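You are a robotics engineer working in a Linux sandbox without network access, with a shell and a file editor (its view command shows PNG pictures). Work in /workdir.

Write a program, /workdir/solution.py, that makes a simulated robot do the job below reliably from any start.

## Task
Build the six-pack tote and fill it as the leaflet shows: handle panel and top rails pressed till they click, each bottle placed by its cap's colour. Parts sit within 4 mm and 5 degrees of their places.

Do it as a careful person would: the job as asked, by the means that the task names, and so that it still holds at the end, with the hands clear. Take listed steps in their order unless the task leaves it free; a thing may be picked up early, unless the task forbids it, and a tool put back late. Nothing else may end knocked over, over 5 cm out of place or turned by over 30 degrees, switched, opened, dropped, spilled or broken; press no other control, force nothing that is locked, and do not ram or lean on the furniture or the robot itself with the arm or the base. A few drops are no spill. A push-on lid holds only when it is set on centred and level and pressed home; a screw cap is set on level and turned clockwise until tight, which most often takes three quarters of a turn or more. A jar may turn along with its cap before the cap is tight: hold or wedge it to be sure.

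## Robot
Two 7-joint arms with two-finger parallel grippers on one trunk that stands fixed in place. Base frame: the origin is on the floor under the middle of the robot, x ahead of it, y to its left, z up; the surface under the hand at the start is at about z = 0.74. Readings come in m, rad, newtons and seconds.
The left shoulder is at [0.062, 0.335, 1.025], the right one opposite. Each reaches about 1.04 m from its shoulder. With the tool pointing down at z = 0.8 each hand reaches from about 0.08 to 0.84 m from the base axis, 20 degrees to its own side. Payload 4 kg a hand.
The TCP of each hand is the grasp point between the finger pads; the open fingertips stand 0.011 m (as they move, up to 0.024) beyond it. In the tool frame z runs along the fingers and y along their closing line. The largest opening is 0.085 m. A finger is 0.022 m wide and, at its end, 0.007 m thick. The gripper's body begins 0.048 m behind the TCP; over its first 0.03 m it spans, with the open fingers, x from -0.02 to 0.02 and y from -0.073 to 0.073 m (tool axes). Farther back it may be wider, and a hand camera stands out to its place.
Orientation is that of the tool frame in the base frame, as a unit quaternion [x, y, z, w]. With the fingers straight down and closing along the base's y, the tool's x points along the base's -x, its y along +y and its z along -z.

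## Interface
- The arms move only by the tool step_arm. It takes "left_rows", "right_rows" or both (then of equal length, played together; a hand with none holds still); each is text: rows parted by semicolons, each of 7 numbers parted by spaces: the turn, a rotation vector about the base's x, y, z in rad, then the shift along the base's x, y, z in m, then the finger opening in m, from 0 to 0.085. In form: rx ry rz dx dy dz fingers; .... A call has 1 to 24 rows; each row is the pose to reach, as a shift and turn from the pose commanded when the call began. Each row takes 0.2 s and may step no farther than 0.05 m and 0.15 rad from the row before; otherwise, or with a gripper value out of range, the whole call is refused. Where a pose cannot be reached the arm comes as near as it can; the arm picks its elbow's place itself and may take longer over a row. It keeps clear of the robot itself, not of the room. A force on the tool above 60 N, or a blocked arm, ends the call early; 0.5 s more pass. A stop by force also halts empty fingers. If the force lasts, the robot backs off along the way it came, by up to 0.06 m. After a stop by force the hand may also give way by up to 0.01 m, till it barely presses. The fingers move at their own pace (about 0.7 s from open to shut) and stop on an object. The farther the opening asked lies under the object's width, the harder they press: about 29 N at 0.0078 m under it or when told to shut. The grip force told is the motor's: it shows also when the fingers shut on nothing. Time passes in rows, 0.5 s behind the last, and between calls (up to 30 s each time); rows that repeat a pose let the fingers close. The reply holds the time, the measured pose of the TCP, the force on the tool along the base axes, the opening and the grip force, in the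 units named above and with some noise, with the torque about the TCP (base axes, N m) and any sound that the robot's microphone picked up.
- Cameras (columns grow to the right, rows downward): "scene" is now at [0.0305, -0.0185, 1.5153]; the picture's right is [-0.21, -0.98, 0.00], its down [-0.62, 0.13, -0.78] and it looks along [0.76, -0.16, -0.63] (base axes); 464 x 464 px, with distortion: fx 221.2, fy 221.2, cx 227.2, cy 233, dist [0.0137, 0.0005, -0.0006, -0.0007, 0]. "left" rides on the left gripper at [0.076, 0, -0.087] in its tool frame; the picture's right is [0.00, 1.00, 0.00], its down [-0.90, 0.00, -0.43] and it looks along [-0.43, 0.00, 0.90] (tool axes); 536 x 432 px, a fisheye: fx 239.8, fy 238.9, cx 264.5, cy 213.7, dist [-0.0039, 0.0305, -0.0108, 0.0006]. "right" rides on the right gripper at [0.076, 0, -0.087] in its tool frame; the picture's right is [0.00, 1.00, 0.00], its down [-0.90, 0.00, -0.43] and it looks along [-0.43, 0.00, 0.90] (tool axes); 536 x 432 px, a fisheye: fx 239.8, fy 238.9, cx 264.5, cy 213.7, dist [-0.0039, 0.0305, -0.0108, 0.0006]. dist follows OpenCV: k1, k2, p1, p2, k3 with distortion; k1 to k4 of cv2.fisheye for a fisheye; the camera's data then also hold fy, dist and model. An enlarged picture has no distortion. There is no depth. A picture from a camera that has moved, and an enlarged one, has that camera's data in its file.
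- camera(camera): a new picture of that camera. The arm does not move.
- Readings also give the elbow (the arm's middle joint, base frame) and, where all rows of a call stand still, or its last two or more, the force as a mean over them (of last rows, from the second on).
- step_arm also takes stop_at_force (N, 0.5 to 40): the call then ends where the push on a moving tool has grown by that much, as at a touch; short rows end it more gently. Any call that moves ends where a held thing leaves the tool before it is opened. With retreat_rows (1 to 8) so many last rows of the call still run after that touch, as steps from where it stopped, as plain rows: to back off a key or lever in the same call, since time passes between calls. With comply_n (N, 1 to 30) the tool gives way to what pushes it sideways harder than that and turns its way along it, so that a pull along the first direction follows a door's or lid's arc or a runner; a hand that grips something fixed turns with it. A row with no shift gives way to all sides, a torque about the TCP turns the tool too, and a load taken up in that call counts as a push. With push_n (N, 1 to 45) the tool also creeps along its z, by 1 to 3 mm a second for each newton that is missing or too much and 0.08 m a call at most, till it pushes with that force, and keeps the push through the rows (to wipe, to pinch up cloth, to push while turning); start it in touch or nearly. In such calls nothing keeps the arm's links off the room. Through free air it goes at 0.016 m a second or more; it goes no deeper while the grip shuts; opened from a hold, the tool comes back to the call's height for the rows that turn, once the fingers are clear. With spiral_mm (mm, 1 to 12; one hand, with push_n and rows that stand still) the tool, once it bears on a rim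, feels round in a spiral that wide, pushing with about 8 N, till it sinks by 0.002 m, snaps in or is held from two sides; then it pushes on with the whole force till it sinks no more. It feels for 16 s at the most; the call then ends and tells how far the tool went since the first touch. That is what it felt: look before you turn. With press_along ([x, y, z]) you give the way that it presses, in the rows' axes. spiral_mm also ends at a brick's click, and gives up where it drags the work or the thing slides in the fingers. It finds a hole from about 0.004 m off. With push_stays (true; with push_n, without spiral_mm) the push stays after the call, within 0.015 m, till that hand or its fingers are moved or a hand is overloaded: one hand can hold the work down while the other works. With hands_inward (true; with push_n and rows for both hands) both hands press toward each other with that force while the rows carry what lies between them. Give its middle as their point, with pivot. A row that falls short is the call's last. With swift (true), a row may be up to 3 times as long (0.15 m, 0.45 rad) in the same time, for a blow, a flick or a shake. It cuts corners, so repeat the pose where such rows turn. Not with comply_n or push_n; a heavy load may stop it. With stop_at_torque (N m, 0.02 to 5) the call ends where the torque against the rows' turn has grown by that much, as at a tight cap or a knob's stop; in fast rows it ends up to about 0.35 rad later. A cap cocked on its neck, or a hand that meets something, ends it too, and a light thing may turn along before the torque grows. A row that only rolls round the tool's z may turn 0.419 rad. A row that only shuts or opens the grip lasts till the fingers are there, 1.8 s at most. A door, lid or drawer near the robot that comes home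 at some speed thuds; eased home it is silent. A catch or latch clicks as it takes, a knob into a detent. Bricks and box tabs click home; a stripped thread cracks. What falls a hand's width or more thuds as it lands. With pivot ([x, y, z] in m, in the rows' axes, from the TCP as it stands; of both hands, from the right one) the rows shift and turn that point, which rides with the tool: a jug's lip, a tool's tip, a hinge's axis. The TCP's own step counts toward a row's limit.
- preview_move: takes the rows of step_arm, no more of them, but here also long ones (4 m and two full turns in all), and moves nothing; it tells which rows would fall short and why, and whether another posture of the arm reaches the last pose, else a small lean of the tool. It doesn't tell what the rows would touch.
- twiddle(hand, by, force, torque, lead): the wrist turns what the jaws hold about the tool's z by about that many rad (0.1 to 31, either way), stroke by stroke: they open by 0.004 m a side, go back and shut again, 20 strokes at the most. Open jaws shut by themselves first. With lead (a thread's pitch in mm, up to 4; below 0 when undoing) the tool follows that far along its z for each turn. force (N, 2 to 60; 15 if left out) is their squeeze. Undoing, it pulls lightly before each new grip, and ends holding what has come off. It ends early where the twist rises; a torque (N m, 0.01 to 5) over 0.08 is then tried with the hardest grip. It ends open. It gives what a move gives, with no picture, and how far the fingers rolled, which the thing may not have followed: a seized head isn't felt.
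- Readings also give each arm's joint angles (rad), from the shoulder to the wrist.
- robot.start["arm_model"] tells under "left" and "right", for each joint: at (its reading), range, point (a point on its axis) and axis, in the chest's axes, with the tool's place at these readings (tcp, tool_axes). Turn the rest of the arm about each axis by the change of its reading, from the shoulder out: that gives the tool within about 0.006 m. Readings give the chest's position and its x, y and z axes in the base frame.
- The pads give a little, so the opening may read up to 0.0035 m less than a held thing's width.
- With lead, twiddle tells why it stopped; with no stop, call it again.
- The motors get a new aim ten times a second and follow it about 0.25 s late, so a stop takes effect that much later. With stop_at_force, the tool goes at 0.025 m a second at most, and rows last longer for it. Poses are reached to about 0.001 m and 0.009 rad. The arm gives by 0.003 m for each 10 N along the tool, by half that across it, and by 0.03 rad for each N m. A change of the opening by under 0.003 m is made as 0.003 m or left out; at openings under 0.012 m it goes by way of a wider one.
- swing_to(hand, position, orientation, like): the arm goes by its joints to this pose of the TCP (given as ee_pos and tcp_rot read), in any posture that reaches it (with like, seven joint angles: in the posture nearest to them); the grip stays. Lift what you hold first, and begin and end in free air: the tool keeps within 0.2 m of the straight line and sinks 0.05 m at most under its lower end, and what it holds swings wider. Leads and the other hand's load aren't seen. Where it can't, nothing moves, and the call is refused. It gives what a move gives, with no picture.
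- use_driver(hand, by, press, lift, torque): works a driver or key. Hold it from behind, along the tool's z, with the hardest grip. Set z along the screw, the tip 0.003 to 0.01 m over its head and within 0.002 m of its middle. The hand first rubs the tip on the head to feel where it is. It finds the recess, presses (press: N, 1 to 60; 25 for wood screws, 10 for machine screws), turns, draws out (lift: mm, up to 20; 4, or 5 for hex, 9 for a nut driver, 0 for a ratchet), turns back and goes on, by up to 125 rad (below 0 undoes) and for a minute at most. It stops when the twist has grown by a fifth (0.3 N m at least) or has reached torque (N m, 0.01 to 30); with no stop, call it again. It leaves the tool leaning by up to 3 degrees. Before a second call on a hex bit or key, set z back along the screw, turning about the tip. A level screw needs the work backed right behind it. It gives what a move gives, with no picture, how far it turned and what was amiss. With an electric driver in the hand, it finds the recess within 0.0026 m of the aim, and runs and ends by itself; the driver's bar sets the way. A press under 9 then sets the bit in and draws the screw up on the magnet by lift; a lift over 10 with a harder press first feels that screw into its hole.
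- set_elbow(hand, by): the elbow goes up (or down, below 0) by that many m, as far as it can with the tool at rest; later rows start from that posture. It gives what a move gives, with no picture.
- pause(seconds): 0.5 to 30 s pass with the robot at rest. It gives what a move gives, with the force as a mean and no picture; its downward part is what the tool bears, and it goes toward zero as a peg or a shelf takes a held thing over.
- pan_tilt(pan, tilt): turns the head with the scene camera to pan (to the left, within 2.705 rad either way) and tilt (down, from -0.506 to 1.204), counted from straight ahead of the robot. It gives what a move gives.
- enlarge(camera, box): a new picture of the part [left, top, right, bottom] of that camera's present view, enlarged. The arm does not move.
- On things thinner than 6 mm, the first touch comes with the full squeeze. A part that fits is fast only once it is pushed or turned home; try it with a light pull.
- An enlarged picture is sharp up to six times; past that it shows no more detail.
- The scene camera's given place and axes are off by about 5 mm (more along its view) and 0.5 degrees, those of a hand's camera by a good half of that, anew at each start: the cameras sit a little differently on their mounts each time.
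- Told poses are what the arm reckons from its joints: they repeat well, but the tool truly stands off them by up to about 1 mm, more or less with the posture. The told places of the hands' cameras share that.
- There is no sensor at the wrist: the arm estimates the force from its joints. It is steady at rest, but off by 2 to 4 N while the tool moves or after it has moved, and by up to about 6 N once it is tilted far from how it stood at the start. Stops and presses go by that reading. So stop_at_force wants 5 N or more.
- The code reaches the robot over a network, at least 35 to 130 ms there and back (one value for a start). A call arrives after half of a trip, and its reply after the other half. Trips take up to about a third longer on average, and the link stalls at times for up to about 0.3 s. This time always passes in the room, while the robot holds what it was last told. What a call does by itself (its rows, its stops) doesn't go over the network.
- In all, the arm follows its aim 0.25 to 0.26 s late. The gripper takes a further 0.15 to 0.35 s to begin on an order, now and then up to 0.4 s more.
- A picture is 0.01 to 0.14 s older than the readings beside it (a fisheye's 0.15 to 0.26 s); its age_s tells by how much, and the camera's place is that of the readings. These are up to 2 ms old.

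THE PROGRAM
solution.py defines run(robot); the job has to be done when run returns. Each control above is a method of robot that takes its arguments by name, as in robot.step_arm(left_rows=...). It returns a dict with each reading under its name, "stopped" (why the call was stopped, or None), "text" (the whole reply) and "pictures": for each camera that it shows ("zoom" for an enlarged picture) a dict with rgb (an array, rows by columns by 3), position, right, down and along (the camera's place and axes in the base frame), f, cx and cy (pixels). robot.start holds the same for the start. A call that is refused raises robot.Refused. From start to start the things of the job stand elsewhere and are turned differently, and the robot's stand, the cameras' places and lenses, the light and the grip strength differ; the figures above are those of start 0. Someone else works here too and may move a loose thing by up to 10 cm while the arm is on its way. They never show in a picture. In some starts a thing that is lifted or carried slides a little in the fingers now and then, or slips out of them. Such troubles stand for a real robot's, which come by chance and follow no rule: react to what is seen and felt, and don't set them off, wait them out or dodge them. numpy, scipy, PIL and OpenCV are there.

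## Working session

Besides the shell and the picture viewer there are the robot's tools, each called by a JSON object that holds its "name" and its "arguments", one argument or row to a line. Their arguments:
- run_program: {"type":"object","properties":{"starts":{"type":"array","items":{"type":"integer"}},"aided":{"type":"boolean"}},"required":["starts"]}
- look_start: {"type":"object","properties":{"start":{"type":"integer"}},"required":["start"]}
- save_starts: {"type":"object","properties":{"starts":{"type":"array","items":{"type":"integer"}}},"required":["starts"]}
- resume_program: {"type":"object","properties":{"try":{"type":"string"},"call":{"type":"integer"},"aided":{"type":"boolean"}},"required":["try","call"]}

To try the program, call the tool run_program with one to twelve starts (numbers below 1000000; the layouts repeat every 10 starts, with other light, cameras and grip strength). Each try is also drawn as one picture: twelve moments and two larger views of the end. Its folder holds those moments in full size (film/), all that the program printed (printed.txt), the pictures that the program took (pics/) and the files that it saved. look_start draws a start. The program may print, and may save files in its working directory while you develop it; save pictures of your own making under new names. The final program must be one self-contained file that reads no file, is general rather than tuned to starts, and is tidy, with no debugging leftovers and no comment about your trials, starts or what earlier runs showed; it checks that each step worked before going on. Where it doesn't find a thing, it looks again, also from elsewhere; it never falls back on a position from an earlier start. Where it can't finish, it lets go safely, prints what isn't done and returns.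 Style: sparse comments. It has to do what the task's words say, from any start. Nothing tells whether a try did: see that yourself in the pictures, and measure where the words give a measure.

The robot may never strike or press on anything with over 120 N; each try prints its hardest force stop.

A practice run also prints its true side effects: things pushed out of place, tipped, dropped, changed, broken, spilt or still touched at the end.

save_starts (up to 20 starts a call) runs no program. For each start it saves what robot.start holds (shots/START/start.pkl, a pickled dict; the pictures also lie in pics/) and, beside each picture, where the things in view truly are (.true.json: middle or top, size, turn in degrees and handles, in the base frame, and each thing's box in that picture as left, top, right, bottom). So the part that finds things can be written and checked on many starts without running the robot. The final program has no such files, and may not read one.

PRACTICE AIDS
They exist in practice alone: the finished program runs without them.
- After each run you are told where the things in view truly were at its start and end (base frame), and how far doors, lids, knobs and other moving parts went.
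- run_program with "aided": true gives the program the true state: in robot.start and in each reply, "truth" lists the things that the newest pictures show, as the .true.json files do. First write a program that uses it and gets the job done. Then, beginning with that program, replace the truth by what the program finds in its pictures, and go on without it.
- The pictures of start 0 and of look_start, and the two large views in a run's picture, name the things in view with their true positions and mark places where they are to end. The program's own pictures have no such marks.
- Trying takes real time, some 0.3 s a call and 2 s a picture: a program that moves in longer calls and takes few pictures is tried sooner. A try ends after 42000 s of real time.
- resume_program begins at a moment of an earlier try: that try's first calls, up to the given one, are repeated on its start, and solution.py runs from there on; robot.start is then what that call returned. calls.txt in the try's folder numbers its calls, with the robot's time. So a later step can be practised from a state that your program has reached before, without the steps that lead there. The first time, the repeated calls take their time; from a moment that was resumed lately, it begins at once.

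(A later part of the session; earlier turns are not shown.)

```bash
cd /workdir && sed -n 1,400p src/h_job.py
```

```text
# ---------------------------------------------------------------- the job

IN_HAND = spread(4, 0.5, 4, 0.4, 3, 0.4)
IN_TOTE = spread(0.6, 0.5, 0.3, 0.4, 0.2, 0.3)
GROOVED = (HANDLE_PANEL, PLAIN, NAMED)
CLICKING = (HANDLE_PANEL, TOP_RAIL)
WOODWORK = ([(END_PANEL, flat(0, END_AT * MM, 0, 180)), (END_PANEL, flat(0, -END_AT * MM, 0))]
            + [(CROSS_DIVIDER, flat(0, side * DIVIDER_AT * MM, 0)) for side in (-1, 1)] + [(HANDLE_PANEL, flat(0, 0, 0, 90))]
            + [(kind, flat(side * SLAT_AT * MM, 0, level * SLAT_HEIGHT * MM, 90))
               for level, kind in enumerate((PLAIN, NAMED, PLAIN)) for side in (1, -1)])
RAILS = [(TOP_RAIL, flat(0, side * (END_AT + 3) * MM, WALL * MM)) for side in (-1, 1)]
CELLS = [flat(x * MM, y * MM, 0) for x in (36, -36) for y in (70, 0, -70)]


def likes(kind, T):
    """The poses in which a part looks the same as at T."""
    yaws = range(0, 360, 15) if kind in BOTTLES.values() else [0] if kind is END_PANEL else [0, 180]
    return [(T @ flat(0, 0, 0, yaw), 0) for yaw in yaws]


def pushed_side(A, B):
    """The side, as a heading in its own frame, from which two fingers push a thing from A to B; None if they cannot."""
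    step = (A - B)[:2, 3]
    against = math.atan2(step[1], step[0]) / DEG
    side = 90 * round((against - yaw_of(A)) / 90) % 360
    steady = np.linalg.norm(step) > 0.08 * abs(wrap(yaw_of(A) - yaw_of(B))) * DEG
    return side if steady and all(abs(wrap(against - yaw_of(T) - side)) < 22 for T in (A, B)) else None


def behind(shape, side):
    """Tool poses, in a flat thing's frame, with the open fingertips just over the table at one of its sides."""
    out, found = turn("z", side)[:, 0], []
    for lean, roll in product((0, 10, 20, 30, *range(35, 57, 3)), (0, 180)):
        corner = out * ((shape.hull @ out).max() + (np.ptp(shape.hull[:, 2]) - 3 * MM) * np.tan(lean * DEG) + 5 * MM)
        corner[2] = shape.hull[:, 2].min() + 3 * MM
        found.append((pose(corner, pointing(side, lean)) @ pose((0.011, 0, -0.011), turn("z", roll)), lean / 100))
    return found


def fingertips_at(point, heading, lean):
    """The tool pose at which the closed fingertips bear on a point from above."""
    return pose(point, pointing(heading, lean)) @ pose((0.011 * (lean > 0), 0, -0.024))


class Job(Bench):
    setbacks = 0

    def loose(self, kind):
        return [t for t in self.things if t.kind is kind and t.seat is None]

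    def standing(self, thing):
        return Stage([(thing.T, 0)], self.around(thing), [thing.kind.wide, thing.kind.thickness], 0.03, (0, OUTWARD), thing.away)

    def seated(self, kind, T, obstacles):
        return Stage(likes(kind, T), obstacles, [kind.loose, kind.thickness], kind.entry + 0.02)

    def plans(self, holds, first, last, arms=None):
        """After setbacks, chance has a say in the grasp, so that the same one does not fail again."""
        holds = [(T, cost + 0.3 * min(self.setbacks, 4) * self.rng.random()) for T, cost in holds]
        return plans(arms or self.arms.values(), holds, first, last)

    def choose(self, holds, first, last, arms=None):
        return next(self.plans(holds, first, last, arms), None)

    @property
    def holder(self):
        return next((arm for arm in self.arms.values() if arm.load), None)

    # ------------------------------------------------------------ making room

    def clearance(self, pieces):
        """A function that tells how far points on the table are from these pieces and from its edge."""
        def cells(points):
            return np.clip((np.asarray(points)[..., :2] - (0.2, -1.2)) / 0.003, 0, (399, 799)).round().astype(np.int32)

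        free = np.zeros((800, 400), np.uint8)
        cv2.fillConvexPoly(free, cells(self.rim), 1)
        for shape, T in pieces:
            cv2.fillConvexPoly(free, cv2.convexHull(cells(apply(T, shape.hull))), 0)
        distance = cv2.distanceTransform(free, cv2.DIST_L2, 5) * 0.003
        return lambda points: distance[cells(points)[..., 1], cells(points)[..., 0]]

    def work_place(self):
        """A pose for the floor at which the arms reach all of the tote."""
        clear = self.clearance(pieces_of(t for t in self.things if t not in self.family(self.floor) and t.kind is not TOP_RAIL))
        left, right = self.arms["left"], self.arms["right"]

        def mark(T):
            way = min(clear(apply(between(self.floor.T, T, s), FLOOR.wires)).min() for s in (0.25, 0.5, 0.75))
            reach = min(left.slack(T @ pose((0, END_AT * MM, 0.125), pointing(0, 0))),
                        right.slack(T @ pose((SLAT_AT * MM, 0, 0.16), pointing(90, 7))))
            return (3 * min(way, 0.008) + 3 * min(clear(apply(T, FLOOR.wires)).min(), 0.028) + 2 * min(reach, 0.035)
                    - 0.1 * apart(T, self.floor.T)[0] * MM)

        places = [flat(*place, self.floor.T[2, 3], yaw_of(self.floor.T)) for place in grid(self.floor.T[:3, 3], 0.24, 0.008)
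                  if 0.55 < place[0] < 0.72 and abs(place[1] + 0.15) < 0.2]
        return max([self.floor.T] + [T for T in places if pushed_side(self.floor.T, T) is not None], key=mark)

    def push_plan(self, thing, goals):
        """The best push to one of these goals, from the side that suits the first of them."""
        side = pushed_side(thing.T, goals[0][0])
        goals = [(T, cost) for T, cost in goals if pushed_side(thing.T, T) == side]
        return self.choose(behind(thing.shape, side), Stage([(thing.T, 0)], self.around(), [WIDE], 0.04),
                           Stage(goals, self.around(*self.family(thing)), [WIDE], 0.04))

    def push(self, thing, plan):
        """Slides a flat thing over the table with two fingers behind it."""
        arm = plan.arm
        self.approach(thing, plan)
        T = thing.T @ plan.grasp
        arm.move(shifted(T, 0.025 * UP))
        stopped = arm.move(T, speed=0.004, stop_at_force=6) or arm.move(
            plan.goal @ pose(-5 * MM * unit(plan.grasp[:3, 3] * (1, 1, 0))) @ plan.grasp, speed=0.005, stop_at_force=25)
        arm.move(shifted(arm.aim, 0.045 * UP), speed=0.015)
        put(self.family(thing), thing.T if stopped else plan.goal)
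        self.find(thing)
        note("pushed", thing.name, plan.goal, thing.T)

    def stow(self, rail, floor, keep_free):
        """Brings a rail to a free place from which it can later be put on the tote at this floor pose."""
        others = [t for t in self.things if t not in (rail, *self.family(self.floor))]
        clear, line = self.clearance(pieces_of(others) + keep_free), np.outer(np.linspace(-0.08, 0.08, 9), (1, 0, 0))
        later = (self.around(rail, self.floor, *(t for t in others if t.base)) + [(FLOOR, floor)]
                 + [(kind.pieces, floor @ seat) for kind, seat in WOODWORK])
        last = self.seated(TOP_RAIL, floor @ RAILS[0][1], later)

        def onward(spots):
            return next(plans(self.arms.values(), grasps(TOP_RAIL), Stage(spots, later, [TOP_RAIL.wide], 0.03), last), None)

        def lift(spots):
            here, table = self.standing(rail), Stage([], self.around(rail), [TOP_RAIL.loose], 0.03)
            for _ in range(24 if self.choose(grasps(TOP_RAIL), here, anywhere()) else 0):
                then = onward(spots[:200])
                if not then:
                    spots = spots[200:]
                    continue
                table.poses = likes(TOP_RAIL, then.start)
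                plan = self.choose(grasps(TOP_RAIL), here, table)
                if plan:
                    return plan
                spots = [spot for spot in spots if apart(spot[0], then.start)[0] > 30 or apart(spot[0], then.start)[1] > 10]

        def draw_in(spots):
            goals = [(T, 8 * min(np.linalg.norm(apply(T, line[2:-2]) - arm.shoulder, axis=1).min() for arm in self.arms.values()))
                     for T, _ in spots if pushed_side(rail.T, T) in (90, 270) and apart(T, rail.T)[0] > 30
                     and all(clear(apply(between(rail.T, T, s), line)).min() > 0.02 for s in (0.25, 0.5, 0.75))]
            return goals and self.push_plan(rail, sorted(goals, key=lambda goal: goal[1])[:150])

        for _ in range(5):
            plan = clear(apply(rail.T, line)).min() > 0.022 and onward([(rail.T, 0)])
            if plan and plan.cost < 1.5:
                return
            places, spots = grid(rail.T[:3, 3], 0.4, 0.016), []
            for angle in range(-90, 90, 10):
                R = flat(0, 0, self.height, yaw_of(rail.T) + angle)
                rooms = clear(places[:, None] + apply(R, line)[:, :2]).min(1)
                spots += [(shifted(R, (*place, 0)), 2 * np.linalg.norm(place - rail.T[:2, 3]) + 20 * max(0.045 - room, 0) + abs(angle) / 200)
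                          for place, room in zip(places, rooms) if room > 0.025 and place[0] < 0.88]
            spots.sort(key=lambda spot: spot[1])
            carry = lift([(T, cost) for T, cost in spots if apart(T, rail.T)[0] > 40])
            slide = (not carry or carry.cost > 2) and draw_in(spots)
            if slide:
                self.push(rail, slide)
            elif carry:
                self.review()
                self.take(rail, carry)
                self.put_down(carry.arm, carry.goal)
            else:
                break
        if not plan:
            raise Trouble("a top rail does not come within reach")

    def make_room(self):
        """Draws the floor and the rails to where the arms can work on them."""
        self.lay_rails()
        for _ in range(4):
            goal = self.work_place()
            note("work place", goal)
            if apart(goal, self.floor.T)[0] < 13:
                break
            swept = [(FLOOR, between(self.floor.T, goal, s)) for s in np.linspace(0, 1, 5)]
            for rail in self.loose(TOP_RAIL):
                if gap(rail.placed(), swept) < 0.012:
                    self.stow(rail, goal, swept)
            plan = self.push_plan(self.floor, [(goal, 0)])
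            if not plan:
                raise Trouble("the floor is out of reach")
            self.push(self.floor, plan)
        else:
            raise Trouble("the floor does not slide")
        for rail in self.loose(TOP_RAIL):
            self.stow(rail, self.floor.T, self.floor.placed())

    # ------------------------------------------------------------ taking and putting

    def approach(self, thing, plan):
        """Brings the hand up to a thing and measures it from there."""
        arm, before = plan.arm, thing.T
        self.park(self.other(arm))
        arm.grip(plan.widths[0])
        self.travel(arm, thing.away(thing.T @ plan.grasp, 0.045))
        family = self.family(thing)
        views = [self.eyes.look(arm.name), self.eyes.look("scene", together(family).corners(), 0.02)]
        if thing.fallen:
            found = alone = self.match(thing, views, [thing.T @ flip for flip in thing.shape.unlike])
        else:
            found = self.measure(family, views)
            alone = self.measure([thing], views, IN_RACK, (3, 1.2)) if thing.base else found
        note("approach", thing.name, found, alone, offset(before, thing.T) / spread(1, 1, 1, 1, 1, 1))
        if not found and thing.fallen or thing.base and found > 0.6 and alone < 0.5:
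            self.lose(thing)
        elif min(found, alone) < 0.5:
            self.find(thing)
        elif max(apart(before @ plan.grasp, thing.T @ plan.grasp)) < 12:
            return
        raise Trouble(f"the {thing.name} was not where it had been")

    def close_on(self, thing, plan):
        arm, T = plan.arm, thing.T @ plan.grasp
        arm.move(thing.away(T, 0.04))
        blocked = arm.move(T, speed=0.005, stop_at_force=8) and apart(arm.T, T)[0] > 2.5
        if blocked or not arm.seize(thing, plan.grasp, plan.widths[1]):
            note("no grip", blocked, arm.width / MM)
            arm.grip(plan.widths[0])
            arm.move(thing.away(T, 0.045), speed=0.01)
            raise Trouble(f"the fingers did not close on the {thing.name}")
        note("took", arm.width / MM, arm.squeeze, offset(T, arm.T) / spread(1, 1, 1, 1, 1, 1))

    def take(self, thing, plan):
        arm = plan.arm
        self.approach(thing, plan)
        self.close_on(thing, plan)
        thing.base, thing.bound, thing.origin = None, None, thing.T
        for _ in range(6):
            rise = next((h for h in np.arange(0.03, 0.2, 0.01) if gap(thing.placed(raised(thing.T, h)), self.around(thing)) > 0.008), 0.03)
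            arm.move(raised(arm.aim, rise), speed=0.008, **({"stop_at_force": 20} if thing.fallen else {}))
            if not thing.fallen or self.gauge(arm):
                break

    def swung(self, holder, angles):
        """The poses of a held part that has turned between the fingers."""
        return [tilted(holder.T, (0, 0, 0.017), angle) @ holder.hold for angle in angles]

    def gauge(self, holder):
        """Measures how a part sits in the fingers; tells whether that is as it was thought."""
        thing, before = holder.load, holder.load.T
        views = [self.eyes.look("scene", thing.corners(), 0.05)]
        views += [self.eyes.look(name) for name, arm in self.arms.items() if not arm.resting]
        if self.match(thing, views, [thing.T @ flip for flip in thing.shape.unlike]) < 0.75:
            slid = [shifted(T, holder.T[:3, :3] @ (x, 0, z)) for T in self.swung(holder, range(-180, 180, 6))
                    for x, z in grid(np.array([0, 0.01]), 0.04, 0.008)]
            slid = [T for T in slid if thing.shape.holds(apply(inv(T) @ holder.T, PAD[::2] + (0, holder.width / 2 - 2 * MM, 0))).any()]
            clues = [Clues(view, thing.shape.colour, self.around(thing)) for view in views[:1]]
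            slid = [slid[i] for i in np.argsort(-coverage(thing.shape, clues, slid))[:24:2]] if slid else []
            if not self.match(thing, views, [thing.T] + self.swung(holder, range(-90, 91, 9)) + slid):
                raise Trouble(f"the {thing.name} is not seen in the hand")
        holder.hold = inv(holder.T) @ thing.T
        note("gauge", offset(before, thing.T) / spread(1, 1, 1, 1, 1, 1))
        return np.linalg.norm(apply(before, thing.shape.hull) - thing.corners(), axis=1).max() < 0.01

    def slipped(self, arm):
        """Keeps a part that still hangs in the fingers after a slip; else takes the hand off it."""
        thing, arm.load = arm.load, None
        thing.bound, thing.fallen = None, True
        if abs(arm.grip(0) - arm.held_width) < 3 * MM and not thing.round:
            arm.load = thing
            with suppress(Trouble):
                self.gauge(arm)
                if gap(thing.placed(), self.around(thing)) > 8 * MM:
                    return
            arm.load = None
        self.lose(thing)
        arm.grip(min(arm.width + 0.012, WIDE))
        arm.move(raised(arm.aim, 0.05), speed=0.01)

    def release(self, arm):
        thing, arm.load = arm.load, None
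        arm.grip(min(arm.held_width + thing.kind.loose - thing.kind.thickness + MM, WIDE))
        arm.move(raised(arm.aim, 0.045), speed=0.01)

    def put_down(self, arm, T):
        thing = arm.load
        self.travel(arm, shifted(T, 0.025 * UP) @ inv(arm.hold), 0.025)
        arm.carry(shifted(T, -1 * MM * UP), speed=0.003, stop_at_force=6)
        self.release(arm)
        if not (thing.round or thing.kind is TOP_RAIL and T[2, 2] > 0.99):
            return self.lose(thing)
        thing.T, thing.fallen = flat(*thing.T[:2, 3], self.height, yaw_of(thing.T)), False
        if self.measure([thing], [self.eyes.look(arm.name)]) < 0.5:
            self.find(thing)

    def free_spots(self, thing, turns, width):
        """A stage of places on the bare table where a thing can be set down, turned in one of these ways."""
        clear, spots = self.clearance(self.around(thing)[:-1]), []
        for R in turns:
            corners = np.vstack([apply(pose(R=R) @ T, shape.wires[::4]) for shape, T in thing.pieces])
            middle = np.r_[corners[:, :2].mean(0), corners[:, 2].min()]
            places = self.top[::7] * (1, 1, 0) + self.height * UP - middle
            spots += [(pose(place, R), np.linalg.norm(place - thing.T[:3, 3]) - 20 * min(room, 0.05))
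                      for place, room in zip(places, clear(places[:, None] + corners).min(1)) if room > 0.015 and place[0] < 0.85]
        return Stage(sorted(spots, key=lambda spot: spot[1])[:120], self.around(thing), [min(width + 0.012, WIDE), width], 0.03)

    def set_aside(self, arm):
        """Puts what a hand holds down on the bare table."""
        thing = arm.load
        level = flat(0, 0, 0, yaw_of(thing.T)) if thing.T[2, 2] > 0.95 else thing.T
        spots = self.free_spots(thing, [turn("z", yaw) @ level[:3, :3] for yaw in (0, -30, 30, -60, 60)], arm.held_width)
        plan = self.choose([(inv(arm.hold), 0)], anywhere(), spots, [arm])
        if not plan:
            raise Trouble(f"there is no room to put the {thing.name} down")
        self.put_down(arm, plan.goal)

    # ------------------------------------------------------------ getting fallen parts back

    def pickings(self, thing, poses):
        """Ways to take a fallen part, at one of these poses, by whatever edges offer."""
        return merge(*(self.plans(holds, Stage(poses, self.around(thing), [min(width + 0.012, WIDE), width], 0.045, away=backed), anywhere())
                       for width, holds in pinches(thing.kind).items()), key=lambda plan: plan.cost)

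    def meeting(self, thing, holder, grasp, width, last):
        """Where and how the other hand can take a part over; it has a goal if that grasp suits the last stage."""
        taker, kind, width = self.other(holder), thing.kind, min(width + 0.012, WIDE)
        beside = anywhere(hand_at(grasp, width) + hand_at(backed(grasp, 0.04), width), [kind.wide + 0.006, kind.thickness], 4 * MM)
        for holds, stage in ((grasps(kind), last), (pinches(kind)[kind.thickness], anywhere())):
            tried = []
            for plan in islice(self.plans(holds, beside, stage, [taker]), 60):
                if all(apart(plan.grasp, other)[1] > 12 for other in tried) and len(tried) < 8:
                    tried.append(plan.grasp)
                    found = midair([(holder, grasp), (taker, plan.grasp)], thing, self.around(thing), self.height)
                    if found:
                        return plan._replace(cost=plan.cost + found[0] + 3 * (stage is not last), start=found[1],
                                             goal=plan.goal if stage is last else None)

    def hand_over(self, holder, last):
        """Passes a part from hand to hand till one holds it by its top edge, fit for the last stage."""
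        thing = holder.load
        thing.fallen = True
        for _ in range(8):
            plan = self.meeting(thing, holder, inv(holder.hold), holder.held_width, last)
            if not plan:
                self.set_aside(holder)
                break
            taker = plan.arm
            note("MEET", holder.name, plan.cost, plan.start, plan.start @ inv(holder.hold), plan.start @ plan.grasp, plan.goal is not None)
            self.park(taker)
            taker.grip(plan.widths[0])
            self.travel(holder, plan.start @ inv(holder.hold), 0.025)
            if not self.gauge(holder):
                continue
            self.travel(taker, backed(thing.T @ plan.grasp, 0.06))
            if not self.gauge(holder):
                continue
            self.close_on(thing, plan)
            holder.load = None
            holder.grip(min(holder.held_width + 0.012, WIDE))
            holder.move(backed(holder.aim, 0.06), speed=0.008)
            self.park(holder)
            holder = taker
            if self.gauge(holder) and plan.goal is not None:
                thing.bound, thing.fallen = inv(self.floor.T) @ plan.goal, False
                return
        raise Trouble(f"the {thing.name} does not pass from hand to hand")

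    def slides(self, thing):
        """Steps along the table that would give a fallen part more room, the best first."""
        known, points = self.around(thing), apply(thing.T, thing.shape.skin[0])
        relief, middle, face = Relief(known, self.height), points.mean(0), thing.T[:3, 1] * np.sign(thing.T[2, 1])
        level = pose(middle, Rotation.align_vectors([UP], [face if face[2] > 0.75 else UP])[0].as_matrix()) @ pose(-middle)
        clear = self.clearance([(shape, T) for shape, T in known if apply(T, shape.hull)[:, 2].max() > points[:, 2].min() + 3 * MM])
        lying, goals = apply(level, points), []
        for heading in math.atan2(face[1], face[0]) / DEG + (np.arange(0, 360, 15) if face[2] > 0.75 else np.r_[80:101:5, 260:281:5]):
            way = turn("z", heading)[:, 0]
            for distance in np.arange(0.03, min(leeway(np.vstack([points, apply(thing.T, thing.shape.wires)]), way, known), 0.19), 0.015):
                step = distance * way
                if not self.on_table([middle + step], 0.07)[0] and step[0] < 0:
                    break
                cost = 3 * distance - 20 * min(clear(lying + step).min(), 0.06) + 8 * max((middle + step)[0] - 0.66, 0)
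                rise = relief.rise((lying + step)[None])[0] * (face[2] > 0.75)
                goals.append((shifted(level @ thing.T, step + rise * UP), cost))
        goals = sorted(goals, key=lambda goal: goal[1])[:max(len(goals) // 2, 30):len(goals) // 60 + 1]
        for T in chain((plan.start for plan in islice(self.pickings(thing, goals), 8)), (T for T, _ in goals)):
            yield (T - level @ thing.T)[:3, 3] * (1, 1, 0)

    def drag(self, thing):
        """Slides a fallen part to where there is room to take it, with the closed fingertips on top of it or behind it."""
        points, normals = apply(thing.T, thing.shape.skin[0]), unit(thing.shape.skin[1]) @ thing.T[:3, :3].T
        wires, middle, back, tried = apply(thing.T, thing.shape.wires), points.mean(0), inv(thing.T), []
        tops = points[(normals[:, 2] > 0.85) & (np.ptp(wires[:, 2]) < 0.045)]
        tops = tops[np.argsort(np.linalg.norm((tops - middle)[:, :2], axis=1))[:25:3]]
        on_top = [(back @ fingertips_at(point, heading, lean), lean / 60 + 20 * np.linalg.norm((point - middle)[:2]))
                  for point, heading, lean in product(tops, range(0, 360, 30), (0, 15, 30, 45))]

        def from_behind(way):
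            across = np.cross(way, UP)
            length = -((wires - middle) @ way)[np.abs((wires - middle) @ across) < 0.012].min(initial=0)
            for heading, lean, aside, depth in product(range(0, 360, 45), (0, 8, 16, 28, 40), (0, -0.007, 0.007), (0, 0.015)):
                tip = middle - (length + 0.02) * way + aside * across
                tip[2] = max(middle[2] - depth, wires[:, 2].min() + 2 * MM) + 0.011 * math.sin(lean * DEG)
                yield back @ backed(pose(tip, pointing(math.atan2(way[1], way[0]) / DEG + heading, lean)), 0.024), lean / 60 + 30 * abs(aside)
```

```bash
cd /workdir && sed -n 400,770p src/h_job.py; cat dev/head.py dev/m1.py dev/inj.py dev/r3.py dev/r4.py dev/build.sh dev/n.sh
```

```text
        def stroke(holds, step, obstacles):
            ends = Stage([(thing.T, 0)], obstacles, [0], 0.045), Stage([(shifted(thing.T, step), 0)], self.around(thing), [0], 0.045)
            return next((plan for plan in islice(self.plans(holds, *ends), 20) if all(
                gap(hand_at(shifted(thing.T, s * step) @ plan.grasp, 0), self.around(thing)) > MM for s in np.linspace(0, 1, 12))), None)

        for step in self.slides(thing):
            if len(tried) < 12 and all(np.linalg.norm(step - other) > 0.01 for other in tried):
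                tried.append(step)
                pressing = stroke(on_top, step, self.around(thing))
                plan = pressing or stroke(from_behind(unit(step)), step + 0.01 * unit(step), self.around())
                if plan:
                    break
        else:
            raise Trouble(f"the {thing.name} lies where no hand gets at it")
        note("DRAG", plan.arm.name, bool(pressing), step / MM, thing.T @ plan.grasp)
        self.approach(thing, plan)
        arm, T = plan.arm, thing.T @ plan.grasp
        arm.move(raised(T, 0.012), speed=0.005, stop_at_force=8)
        arm.move(raised(T, -0.006 if pressing else 0), speed=0.003, stop_at_force=6)
        if pressing:
            arm.move(arm.aim, arm.aim, shifted(arm.aim, step), speed=0.006, push_n=9)
        else:
            arm.move(shifted(arm.aim, step + 0.01 * unit(step)), speed=0.005, stop_at_force=12)
            arm.move(shifted(arm.aim, -0.005 * unit(step)))
        arm.move(raised(arm.aim, 0.06), speed=0.01)
        arm.resync()
        thing.origin, thing.T = thing.T, shifted(thing.T, step)
        self.lose(thing)

    def retrieve(self, thing, last):
        """Gets a fallen part back into a hand, held by its top edge, fit for the last stage."""
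        for _ in range(4):
            self.review()
            plan = self.choose(grasps(thing.kind), self.standing(thing), last)
            if plan:
                note("DIRECT", plan.arm.name, plan.cost)
                bound = inv(self.floor.T) @ plan.goal
                self.take(thing, plan)
                if max(apart(inv(plan.arm.hold), plan.grasp)) < 8:
                    thing.bound, thing.fallen = bound, False
                    return
                return self.hand_over(plan.arm, last)
            options = []
            for plan in islice(self.pickings(thing, [(thing.T, 0)]), 80):
                if len(options) < 6 and all(plan.arm is not other.arm or apart(plan.grasp, other.grasp)[1] > 25
                                            or apart(plan.grasp, other.grasp)[0] > 40 for _, other in options):
                    then = self.meeting(thing, plan.arm, plan.grasp, plan.widths[1], last)
                    options.append((plan.cost + (then.cost if then else 99), plan))
            note("options", np.array([cost for cost, _ in options]))
            cost, plan = min(options, key=lambda option: option[0], default=(99, None))
            if cost < 90:
                note("PICK", plan.arm.name, plan.cost, plan.widths[1] / MM, thing.T @ plan.grasp)
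                self.take(thing, plan)
                return self.hand_over(plan.arm, last)
            self.drag(thing)
        raise Trouble(f"the {thing.name} cannot be taken up again")

    def lay_rails(self):
        """Sees that the hands are empty and that the loose rails lie flat on the table."""
        if self.holder:
            self.set_aside(self.holder)
        if self.lost:
            self.review()
        for rail in self.loose(TOP_RAIL):
            if rail.fallen:
                self.retrieve(rail, self.free_spots(rail, [turn("z", yaw) for yaw in range(0, 360, 30)], TOP_RAIL.thickness))
                self.put_down(self.holder, self.floor.T @ rail.bound)

    # ------------------------------------------------------------ fitting parts

    def place_of(self, kind, seat):
        """The pose of a seat, going by the end panels where they hold the part."""
        T = self.floor.T @ seat
        ends = {t.seat[1, 3] > 0: t.T @ inv(t.seat) for t in self.things if t.kind is END_PANEL and t.seat is not None}
        if kind is TOP_RAIL:
            return ends[seat[1, 3] > 0] @ seat
        if kind in GROOVED:
            a, b = (apply(ends[side > 0], (seat[0, 3], side * END_AT * MM, WALL * MM)) for side in (-1, 1))
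            along = (b - a) * np.sign(seat[1, 0])
            return flat(*(a + b)[:2] / 2, T[2, 3], np.arctan2(along[1], along[0]) / DEG)
        return T

    def watch(self, holder, goal):
        """Brings the other hand's camera to where it best sees the held part meet the tote."""
        arm, held = self.other(holder), holder.load
        marks = self.marks(held, goal)
        holder_eye = self.eyes.place(holder.name)[:3, 3]
        things = pieces_of(self.things) + holder.pieces()
        seen = [~hidden(holder_eye, points, things, -0.7 * MM) for points in marks]
        standing = self.around() + holder.pieces() + holder.pieces(goal @ inv(holder.hold))
        options = []
        for target, heading, lean, distance in product([p.mean(0) for p in marks[::2]], range(0, 360, 20), (20, 35, 50, 65, 78), (0.1, 0.16)):
            T = pose(target, pointing(heading, lean)) @ pose((-0.03, 0, -distance))
            if arm.slack(T) > 0.02 and not arm.swivel(T):
                camera = T @ self.eyes.riding[arm.name]
                mark = 0
                for points, known in zip(marks, seen):
                    sight = unit(points - camera[:3, 3])
                    fresh = np.linalg.norm(np.cross(sight, unit(points - holder_eye)), axis=1)
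                    shown = ~hidden(camera[:3, 3], points, things + hand_at(T, arm.width)[:1], -0.7 * MM) & (sight @ camera[:3, 2] > 0.7)
                    mark += np.sqrt(np.sum(shown * np.where(known, fresh, 1.3) / np.linalg.norm(points - camera[:3, 3], axis=1)))
                options.append((mark - abs(arm.twist(T)) / 40, T))
        tries = 0
        for mark, T in sorted(options, key=lambda option: -option[0]):
            if gap(arm.pieces(T), standing, 0.035) > 0.03 and tries < 3:
                tries += 1
                if route(arm, T, self.around() + holder.pieces()):
                    note("watch", mark, T)
                    try:
                        return self.travel(arm, T)
                    except Trouble:
                        self.park(arm)

    def marks(self, held, goal):
        """Points of the held part, and of the tote, round each end of the edge that goes in first."""
        own, tote = (np.vstack([apply(T, shape.wires) for shape, T in pieces])
                     for pieces in (held.placed(), pieces_of(self.family(self.floor))))
        half, marks = held.shape.hull[:, 0].max(), []
        for side in (-1, 1):
            spot = apply(goal, (side * half, 0, held.kind.entry))
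            for points in (own, tote):
                marks.append(points[np.argsort(np.linalg.norm(points - spot, axis=1))[:40:2]])
        return marks

    def sight(self, thing, goal, reach, holder=None):
        """Measures the tote and a part over or in it, in the same pictures."""
        tote = [t for t in self.family(self.floor) if t is not thing]
        marks = np.vstack(self.marks(thing, goal))
        views = [self.eyes.look("scene", np.vstack([thing.corners(), together(tote).corners()]))]
        for name, arm in self.arms.items():
            if not arm.resting:
                eye = self.eyes.place(name)[:3, 3]
                shown = marks[~hidden(eye, marks, pieces_of(self.things) + hand_at(arm.T, arm.width)[:1], -0.7 * MM)]
                views.append(self.eyes.look(name, shown if reach < 5 and len(shown) > 8 else None, 0.02))
        doubt = spread(3, 3, 3, 2, 2, 0.001) if thing.round else IN_HAND if holder else spread(1.5, 1.5, 2, 1, 1, 1)
        for again in (False, True):
            grip = pose(inv(thing.T)[:3] @ holder.T[:, 3]) if holder else np.eye(4)
            body = Body([(shape, inv(grip) @ T) for shape, T in thing.pieces], thing.T @ grip, doubt)
            whole = together(tote, ON_TABLE * 0.5)
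            fit(views, [whole, body], self.around(thing, *tote), (reach, 2, 1.2), CAMERA_DOUBT)
            note("sight", whole.support, whole.seen, body.support, body.seen, offset(self.floor.T, whole.T) / spread(1, 1, 1, 1, 1, 1),
                 offset(thing.T @ grip, body.T) / spread(1, 1, 1, 1, 1, 1))
            if body.support > 0.68 or whole.support < 0.55 or thing.round or again:
                break
            self.match(thing, views, [thing.T] + (self.swung(holder, range(-33, 34, 6)) if holder else [
                raised(tilted(thing.T, (0, 0, 0), pitch), height) for pitch, height in product((-9, -4, 0, 4, 9), (0.012, 0.03))]))
        if min(whole.support, body.support) < 0.5:
            return False
        put(tote, whole.T)
        ends = [t for t in tote if t.kind is END_PANEL]
        if holder and thing.kind in GROOVED + (TOP_RAIL,):
            bodies = [Body(END, self.floor.T @ t.seat, IN_TOTE) for t in ends]
            fit(views, bodies + [body], self.around(thing, *ends), (2, 1.2))
            for end, fitted in zip(ends, bodies):
                end.T = fitted.T
        thing.T = body.T @ inv(grip)
        if holder:
            holder.hold = inv(holder.T) @ thing.T
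        return True

    def arrive(self, arm, T):
        """Brings the load down to a pose, again and again till it is there exactly."""
        foot = arm.load.shape.hull
        foot = foot[foot[:, 2] < foot[:, 2].min() + MM]
        for _ in range(4):
            arm.carry(shifted(T, 7 * MM * UP), T, T, speed=0.004)
            miss = np.abs(apply(T, foot) - apply(arm.load.T, foot))[:, :2].max()
            if miss < 0.35 * MM:
                break

    def off_seat(self, thing, T):
        """How far the corners of a part are off their places: sideways, and the highest."""
        misses = apply(thing.T, thing.shape.hull) - apply(T, thing.shape.hull)
        return np.linalg.norm(misses[:, :2], axis=1).max(), misses[:, 2].max()

    def thread(self, arm, seat, shake):
        """Sets a slat or the handle panel into the grooves, one end after the other; tells whether both are in."""
        thing = arm.load
        side = np.sign(apply(inv(thing.T), self.eyes.place(arm.name)[:3, 3])[0] - inv(arm.hold)[0, 3])
        corner = np.array([side * 107.5 * MM, 0, 0])

        def at(height, inward, tilt):
            return tilted(self.place_of(thing.kind, seat) @ pose((-side * inward * MM, 0, (WALL + height) * MM)), corner, side * tilt)

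        self.arrive(arm, at(3, 1.5, 2.6))
        if not self.sight(thing, self.place_of(thing.kind, seat), 2, arm):
            return False
        self.arrive(arm, at(2, 1.5, 2.6))
        sway = np.array([0, 1, 0, -1] * 3) * shake
        stopped = arm.carry(*[at(0.5 - 0.4 * i, 1.5, 2.6) @ pose((0, s, 0)) for i, s in enumerate(sway)], at(-4.5, 1.5, 2.6),
                            stop_at_force=8)
        stopped = stopped or arm.carry(at(-4.5, -1.3, 2.6), at(-4.5, -1.3, 1.5), *[
            tilted(at(-4.5, -1.3, 1.3 - 0.11 * i), corner, s / 0.215 / DEG, "z") for i, s in enumerate(sway)], at(-5, -1, 0),
            speed=0.003, stop_at_force=10)
        note("thread", stopped, offset(at(0, 0, 0), thing.T) / spread(1, 1, 1, 1, 1, 1))
        return (self.sight(thing, self.place_of(thing.kind, seat), 8, arm)
                and self.off_seat(thing, self.place_of(thing.kind, seat))[1] < (WALL - 2) * MM)

    def insert(self, arm, seat):
        thing, kind = arm.load, arm.load.kind
        for attempt in range(5):
            goal = self.place_of(kind, seat)
            if attempt:
                arm.move(shifted(arm.aim, (goal[2, 3] + kind.entry + 0.012 - thing.T[2, 3]) * UP), speed=0.008)
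            else:
                aside = 0.012 * thing.round * np.sign(seat[0, 3]) * self.floor.T[:3, 0]
                self.travel(arm, shifted(goal, aside + (kind.entry + 0.02) * UP) @ inv(arm.hold), 0.03)
                self.watch(arm, goal)
            if not self.sight(thing, goal, 12, arm):
                self.find(self.floor)
                if not thing.round and not self.gauge(arm):
                    thing.bound = None
                raise Trouble(f"the {kind.name} is not seen over the tote")
            if kind in GROOVED:
                if not self.thread(arm, seat, min(attempt, 2) * 0.7 * MM):
                    continue
            else:
                self.arrive(arm, shifted(self.place_of(kind, seat), (kind.entry + 4 * MM) * UP))
                if not self.sight(thing, goal, 2, arm):
                    continue
                self.arrive(arm, shifted(self.place_of(kind, seat), (kind.entry + 3 * MM) * UP))
            goal = self.place_of(kind, seat)
            force = arm.force
            stopped = arm.carry(shifted(goal, -1 * MM * UP), speed=0.004, stop_at_force=10)
            note("down", stopped, offset(goal, thing.T) / spread(1, 1, 1, 1, 1, 1), arm.force - force)
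            if self.sight(thing, goal, 8, arm):
                sideways, high = self.off_seat(thing, self.place_of(kind, seat))
                note("seat", sideways / MM, high / MM)
                if sideways < 3 * MM and high < (7 if kind in CLICKING else 3.2) * MM or self.hangs(thing, goal):
                    return
        arm.move(shifted(arm.aim, (goal[2, 3] + kind.entry + 0.02 - thing.T[2, 3]) * UP), speed=0.008)
        raise Trouble(f"the {kind.name} does not go in")

    def hangs(self, thing, T):
        """Whether a slat is well inside both grooves, and only has to go farther down."""
        corners = apply(inv(T) @ thing.T, thing.shape.hull) - thing.shape.hull
        return (thing.kind in (PLAIN, NAMED) and np.abs(corners[:, 1]).max() < 2.5 * MM and np.abs(corners[:, 0]).max() < 8 * MM
                and (T[2, 3] - self.floor.T[2, 3]) + corners[:, 2].max() < (WALL - 8) * MM)

    def touch(self, thing, along):
        """Brings the closed fingertips just over a place on a part's top edge; tells the arm and the pose at which they touch."""
        holds = [(fingertips_at((along + aside, 0, thing.kind.top), heading, lean), lean / 20 + 20 * abs(aside))
                 for heading, lean, aside in product(range(0, 360, 90), (0, 8, 16, 24), (0, -0.012, 0.012))]
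        plan = self.choose(holds, Stage([(thing.T, 0)], self.around(thing), [0], 0.03), anywhere())
        if not plan:
            raise Trouble(f"no hand gets at the {thing.name}")
        arm = plan.arm
        self.park(self.other(arm))
        arm.grip(0)
        self.travel(arm, raised(thing.T @ plan.grasp, 0.03))
        self.check(thing)
        arm.move(raised(thing.T @ plan.grasp, 0.012), speed=0.005)
        return arm, thing.T @ plan.grasp

    def tamp(self, thing):
        """Pushes down the higher end of a part that has stuck short of its seat."""
        seat, half = self.floor.T @ thing.seat, thing.shape.hull[:, 0].max()
        along = 0.65 * half * np.sign(thing.T[2, 0]) * (abs(thing.T[2, 0]) > 0.01)
        arm, touch = self.touch(thing, along)
        high = (apply(thing.T, (along, 0, 0)) - seat[:3, 3])[2]
        stopped = arm.move(raised(touch, -high - 4 * MM), speed=0.003, stop_at_force=14 + 4 * min(self.setbacks, 4))
        note("tamped", along, high / MM, stopped, (arm.T - touch)[:3, 3] / MM)
        thing.T = between(thing.T, seat, np.clip((touch - arm.T)[2, 3] / max(high, MM), 0, 1))
        arm.move(raised(touch, 0.03), speed=0.01)

    def press(self, thing):
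        """Presses a part home till it clicks."""
        self.review()
        arm, touch = self.touch(thing, (0, 0.03, -0.03)[self.setbacks % 3])
        force = arm.force
        arm.move(raised(touch, -0.008), speed=0.002, stop_at_force=6)
        for _ in range(14):
            stopped = arm.move(raised(arm.aim, -4 * MM), speed=0.002)
            if self.clicks() or stopped or (arm.force - force)[2] > 50 or (touch - arm.T)[2, 3] > 0.014:
                break
        note("pressed", (arm.T - touch)[:3, 3] / MM, arm.force - force, self.clicks())
        arm.move(raised(touch, 0.04), speed=0.01)
        if not self.clicks():
            raise Trouble(f"the {thing.name} does not click")

    def clicks(self):
        return sum("snap" in sound or "click" in sound for arm in self.arms.values() for sound in arm.heard)

    def check(self, thing):
        """Tells whether a part is down in its seat; one that is not even in line with it counts as fallen."""
        if not self.sight(thing, self.floor.T @ thing.seat, 5):
            self.find(self.floor)
            if not self.sight(thing, self.floor.T @ thing.seat, 8):
                self.lose(thing)
                raise Trouble(f"the {thing.name} is not in its place")
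        seat = self.floor.T @ thing.seat
        sideways, high = self.off_seat(thing, seat)
        note("CHECK", thing.name, offset(seat, thing.T) / spread(1, 1, 1, 1, 1, 1))
        if sideways < 4.5 * MM and high < (7 if thing.kind in CLICKING and not self.clicks() else 3.5) * MM:
            thing.T = seat
            return True
        if not self.hangs(thing, seat) and (sideways > 6 * MM or high > 9 * MM):
            thing.base, thing.seat, thing.fallen = None, None, True
            raise Trouble(f"the {thing.name} does not sit in its place")
        return False

    def fetch(self, kind, last):
        """Picks up a part of this kind in a grip that suits its seat."""
        self.review()
        for thing in self.loose(kind):
            if thing.fallen:
                return self.retrieve(thing, last())
        stage = last()
        options = [(self.choose(grasps(kind), self.standing(thing), stage), thing) for thing in self.loose(kind)]
        plan, thing = min((pair for pair in options if pair[0]), key=lambda pair: pair[0].cost, default=(None, None))
        if not plan:
            self.make_room()
            raise Trouble(f"no {kind.name} can be brought to its place")
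        note("PLAN", kind.name, plan.arm.name, plan.cost, plan.start @ plan.grasp, plan.goal @ plan.grasp)
        bound = inv(self.floor.T) @ plan.goal
        self.take(thing, plan)
        thing.bound = bound

    def sitting(self, seat):
        return next((t for t in self.things if t.seat is not None and apart(t.seat, seat)[0] < 1), None)

    def missing(self):
        return [(kind, seat) for kind, seat in self.steps if not (self.sitting(seat) and self.sitting(seat).fitted)]

    def fit_next(self):
        """Takes the next part to its seat, going on from wherever an earlier attempt ended."""
        def last():
            return self.seated(kind, self.floor.T @ seat, self.around(*(t for t in self.loose(kind) if t.fallen), self.holder and self.holder.load))

        kind, seat = self.missing()[0]
        if not self.sitting(seat):
            if self.holder and self.holder.load.kind is not kind:
                self.set_aside(self.holder)
            if not self.holder:
                self.fetch(kind, last)
            if self.holder.load.bound is None:
                self.hand_over(self.holder, last())
            arm, thing = self.holder, self.holder.load
            for each in self.arms.values():
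                each.heard = []
            self.insert(arm, thing.bound)
            self.release(arm)
            thing.base, thing.seat = self.floor, thing.bound
        thing = self.sitting(seat)
        if not self.check(thing):
            self.tamp(thing)
        elif kind in CLICKING and not self.clicks():
            self.press(thing)
        else:
            thing.fitted = True
            return
        if not self.check(thing):
            raise Trouble(f"the {thing.name} is not down in its seat")
        thing.fitted = kind not in CLICKING or self.clicks() > 0

    def persist(self, step):
        """Tries a step again for as long as that makes sense."""
        for self.setbacks in range(12):
            try:
                return step()
            except (Trouble, self.robot.Refused) as trouble:
                note("AGAIN", trouble)
                last = trouble
                if isinstance(trouble, Dropped):
                    self.slipped(trouble.arm)
        raise last
# ---- dev only
import pickle as _pk, time as _time, traceback as _tb
np.set_printoptions(precision=2, suppress=True, linewidth=220)
class Recorder:
    def __init__(self, robot):
        self._r, self.start, self.Refused, self.log, self.t = robot, robot.start, robot.Refused, [], 0
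    def __getattr__(self, name):
        def call(**kw):
            r = getattr(self._r, name)(**kw)
            self.t = r.get('t', self.t)
            slim = dict(r); slim['pictures'] = {k: {a: b for a, b in p.items() if a != 'rgb'} for k, p in (r.get('pictures') or {}).items()}
            self.log.append((name, kw, slim))
            if r.get('stopped'): note('STOP', r['stopped'][8:75])
            extra = [l for l in r['text'].splitlines() if name not in ('camera', 'enlarge') and not l.startswith(('t:', 'left_', 'right_', 'chest', 'head pan', 'stopped', 'left joints allow', 'right joints allow'))]
            extra = [l for l in extra if name != 'set_elbow']
            if extra: note('TEXT', ' / '.join(extra)[:300])
            return r
        return call
    def save(self):
        _pk.dump(dict(start=self.start, log=self.log), open('log.pkl', 'wb'))
_rec, _out = [None], [None]
def _fmt(x):
    if isinstance(x, np.ndarray) and x.shape == (4, 4):
        return '[%.1f %.1f %.1f|%.2f %.2f %.2f]' % (*(x[:3, 3] / MM), *Rotation.from_matrix(x[:3, :3]).as_euler('xyz', degrees=True))
    if isinstance(x, str) and x.startswith('stopped in'): return 'stopped'
    if isinstance(x, (float, np.floating)): return '%.2f' % x
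    return str(x)
def note(*a):
    r = _rec[0]
    print('%4d %4.0f' % ((len(r.log), r.t) if r else (0, 0)), *map(_fmt, a), file=_out[0], flush=True)
def run(robot):
    rec = _rec[0] = Recorder(robot); _out[0] = open('notes.txt', 'w')
    try: main(rec)
    except Exception as e:
        note(_tb.format_exc() if not isinstance(e, Trouble) else 'TROUBLE ' + str(e)); print(repr(e)[:100])
    finally: rec.save(); _out[0].close()
def _named():
    out = {}
    for k, v in globals().items():
        if isinstance(v, (Shape, Kind, type)) or k in ('LEAFLET', 'LEAFLET_FOOT'): out[k] = v
    for c in CAPS:
        out['B' + c] = BOTTLES[c]; out['P' + c] = bottle_pieces(c)
    return out
def save_state(job, tag):
    ids = {id(v): k for k, v in _named().items() if not isinstance(v, type) or v.__module__ == Job.__module__}; ids[id(job.robot)] = 'robot'
    class P(_pk.Pickler):
        def persistent_id(self, o): return ids.get(id(o))
    for v in job.eyes.lens.values(): v.image = None; v.picture = {k: x for k, x in v.picture.items() if k != 'rgb'}
    P(open('state_%s.pkl' % tag, 'wb')).dump(job); note('STATE', tag)
def load_state(path, robot):
    names = dict(_named(), robot=robot)
    class U(_pk.Unpickler):
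        def persistent_load(self, k): return names[k]
    return U(open(path, 'rb')).load()
RESUME, LAST = None, 99
def main(robot):
    if RESUME:
        jobs = [load_state('/workdir/runs/%s.pkl' % r, robot) for r in RESUME]
        def off(j):
            if 'left_ee_pos' in robot.start: return sum(np.abs(j.arms[h].T[:3, 3] - robot.start[h + '_ee_pos']).sum() for h in HANDS)
            return min(np.linalg.norm(j.eyes.place(h)[:3, 3] - p['position']) for h in j.eyes.lens for p in robot.start['pictures'].values())
        job = min(jobs, key=off); note('resumed', [off(j) for j in jobs]); upgrade(job)
    else:
        job = Job(robot); job.persist(job.survey); job.colours = job.read_leaflet(); job.done = -1; save_state(job, 's')
    job.steps = WOODWORK + RAILS + [(BOTTLES[job.colours[i]], CELLS[i]) for i in (1, 0, 2, 4, 3, 5)]
    if job.done < 0:
        job.persist(job.make_room); job.done = 0; save_state(job, 0)
    while job.missing() and job.done < LAST:
        before_step(job)
        job.persist(job.fit_next); job.done = len(job.steps) - len(job.missing()); save_state(job, job.done)
    for a in job.arms.values(): job.park(a)
    note('DONE'); job.eyes.look('scene', together(job.family(job.floor)).corners(), 0.03)
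def before_step(job): pass
def upgrade(job):
    if not hasattr(job, 'lost'): job.lost, job.rng = [], np.random.default_rng(0)
    for t in job.things:
        for k, v in dict(shape=t.pieces[0][0], fallen=False, fitted=t.seat is not None, trace=(), bound=None).items(): t.__dict__.setdefault(k, v)
    for t in job.things + job.lost:
        if t.__dict__.get('origin') is None: t.origin = t.trace[1][0][1] if t.trace else t.T
    job.table.colour = 'table'
_persist, _errs = Job.persist, [0]
def persist(self, step):
    seen = []
    def once():
        if len(seen) > 3 and len(set(seen[-4:])) == 1: raise RuntimeError('gave up: ' + seen[-1])
        try: return step()
        except Trouble as e:
            seen.append(str(e)); _errs[0] += 1
            if not isinstance(e, Dropped) and not isinstance(self.robot, Replay): save_state(self, 'e%d' % _errs[0])
            raise
    return _persist(self, once)
Job.persist = persist
Replay = globals().get('Replay', type(None))
_review = Job.review
def review(self):
    if not self.lost or isinstance(self.robot, Replay): return _review(self)
    self.park_free(); _errs[0] += 1; save_state(self, 'l%d' % _errs[0]); _review(self); save_state(self, 't%d' % _errs[0])
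Job.review = review
# lets parts go on the way, to practise getting them back
INJ = dict(rows=None, picks=0, at=None)
_send, _take = Arm.send, Job.take
def send(self, poses, **options):
    if self.load and INJ['rows'] is not None:
        k = INJ['rows']; INJ['rows'] -= len(poses)
        if k < len(poses) and not options:
            INJ['rows'] = None; k = max(k, 0)
            poses = (list(poses) + [poses[-1]] * 3)[:k + 3]
            rows = [[*Rotation.from_matrix(T[:3, :3] @ self.aim[:3, :3].T).as_rotvec(), *(T[:3, 3] - self.aim[:3, 3]), 0 if i < k else min(self.held_width + 0.008, WIDE)] for i, T in enumerate(poses)]
            self.read(self.robot.step_arm(**{self.name + "_rows": "; ".join(" ".join(f"{x:.5f}" for x in row) for row in rows[:24])}))
            self.aim = self.T; thing, self.load = self.load, None
            self.grip(0); self.load = thing
            note('LET', thing.name, thing.T); raise Dropped(self)
    return _send(self, poses, **options)
def take(self, thing, plan):
    if INJ['at'] is None:
        s = self.robot.start; p = next(iter(s['pictures'].values()))
        INJ['rng'] = rng = np.random.default_rng(int(p['f'] * 1e4) + SALT)
        a = int(rng.integers(*FIRST)); INJ['at'] = [a, a + int(rng.integers(1, 3))]; note('INJECT', INJ['at'])
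    INJ['rows'] = None
    if not thing.fallen and (RAILS_TOO or thing.kind is not TOP_RAIL):
        INJ['picks'] += 1
        if INJ['picks'] in INJ['at']: INJ['rows'] = int(INJ['rng'].integers(*ROWS))
    return _take(self, thing, plan)
Arm.send, Job.take = send, take
def before_step(job):
    global LAST
    if INJ['at'] and INJ['picks'] + 1 >= INJ['at'][1] and not any(t.fallen for t in job.things): LAST = min(LAST, job.done + 1)
SALT, FIRST, ROWS, RAILS_TOO = 0, (1, 6), (10, 28), False
# r3.py RUN_startS:lK ... : replays the first look after a loss, shows clues
exec(open('/workdir/dev/top.py').read())
import sys,re
def state(arg):
    F,tag=arg.split(':'); F='/workdir/runs/'+F
    call=int([l for l in open(F+'/notes.txt') if l.split()[2:]==['STATE',tag]][0].split()[0])
    r=Replay(F); job=load_state(F+'/state_%s.pkl'%tag,r); r.log=[None]*call
    return F,job,call,r
if __name__=='__main__' and len(sys.argv)>1 and sys.argv[0].endswith('r3.py'):
    ims=[]
    for arg in sys.argv[1:]:
        F,job,call,r=state(arg); thing=job.lost[-1]
        pics=[i+1 for i in range(call,call+14) if r.all[i][2]['pictures']]
        vs=views_at(F,job,pics); print([(c,v.camera) for c,v in zip(pics,vs)])
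        ov=[v for v in vs if v.camera=='scene'][2 if len(job.family(job.floor))>0 else 0]
        c=Clues(ov,thing.shape.colour,job.around(),*thing.trace)
        box=apply(thing.T,thing.shape.hull)
        ims+=[crop(thing.trace[0],box,40,400),crop(ov,box,40,400)]
        ov.picture=dict(ov.picture,rgb=(np.clip(c.votes*127+128,0,255)/1.3*ov.white.mean()).astype(np.uint8)[...,None].repeat(3,2)); ims.append(crop(ov,box,40,400))
    mont(ims,'/tmp/m.png',3,330)
# r4.py RUN_startS:tK : what retrieve would do with the fallen part
exec(open('/workdir/dev/r3.py').read())
class Stop(Exception): pass
for arg in sys.argv[1:]:
    F,job,call,r=state(arg); upgrade(job); thing=[t for t in job.things if t.fallen][0]; t0=time.time()
    if thing.origin is None: thing.origin=thing.T
    kind,seat=job.missing()[0] if hasattr(job,'steps') else RAILS[0]
    def stop(*a,**k): raise Stop()
    job.review=lambda:None; job.approach=stop
    try: job.retrieve(thing, job.seated(thing.kind, job.floor.T@seat, job.around(thing)))
    except Stop: pass
    except Trouble as e: print(e)
    print(arg,thing.name,show(thing.T),'%.1f s'%(time.time()-t0))
#!/bin/sh
cd /workdir; cat src/[a-y]_*.py dev/head.py "$@" > solution.py; python3 -m pyflakes solution.py 2>/dev/null; python3 -c "import ast;ast.parse(open('solution.py').read())"
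#!/bin/sh
# n.sh run start [from-pattern] [exclude]
sed -n "/${3:-STATE s}/,\$p" /workdir/runs/$1_start$2/notes.txt | grep -v "${4:-zzzz}" | cut -c1-170
```

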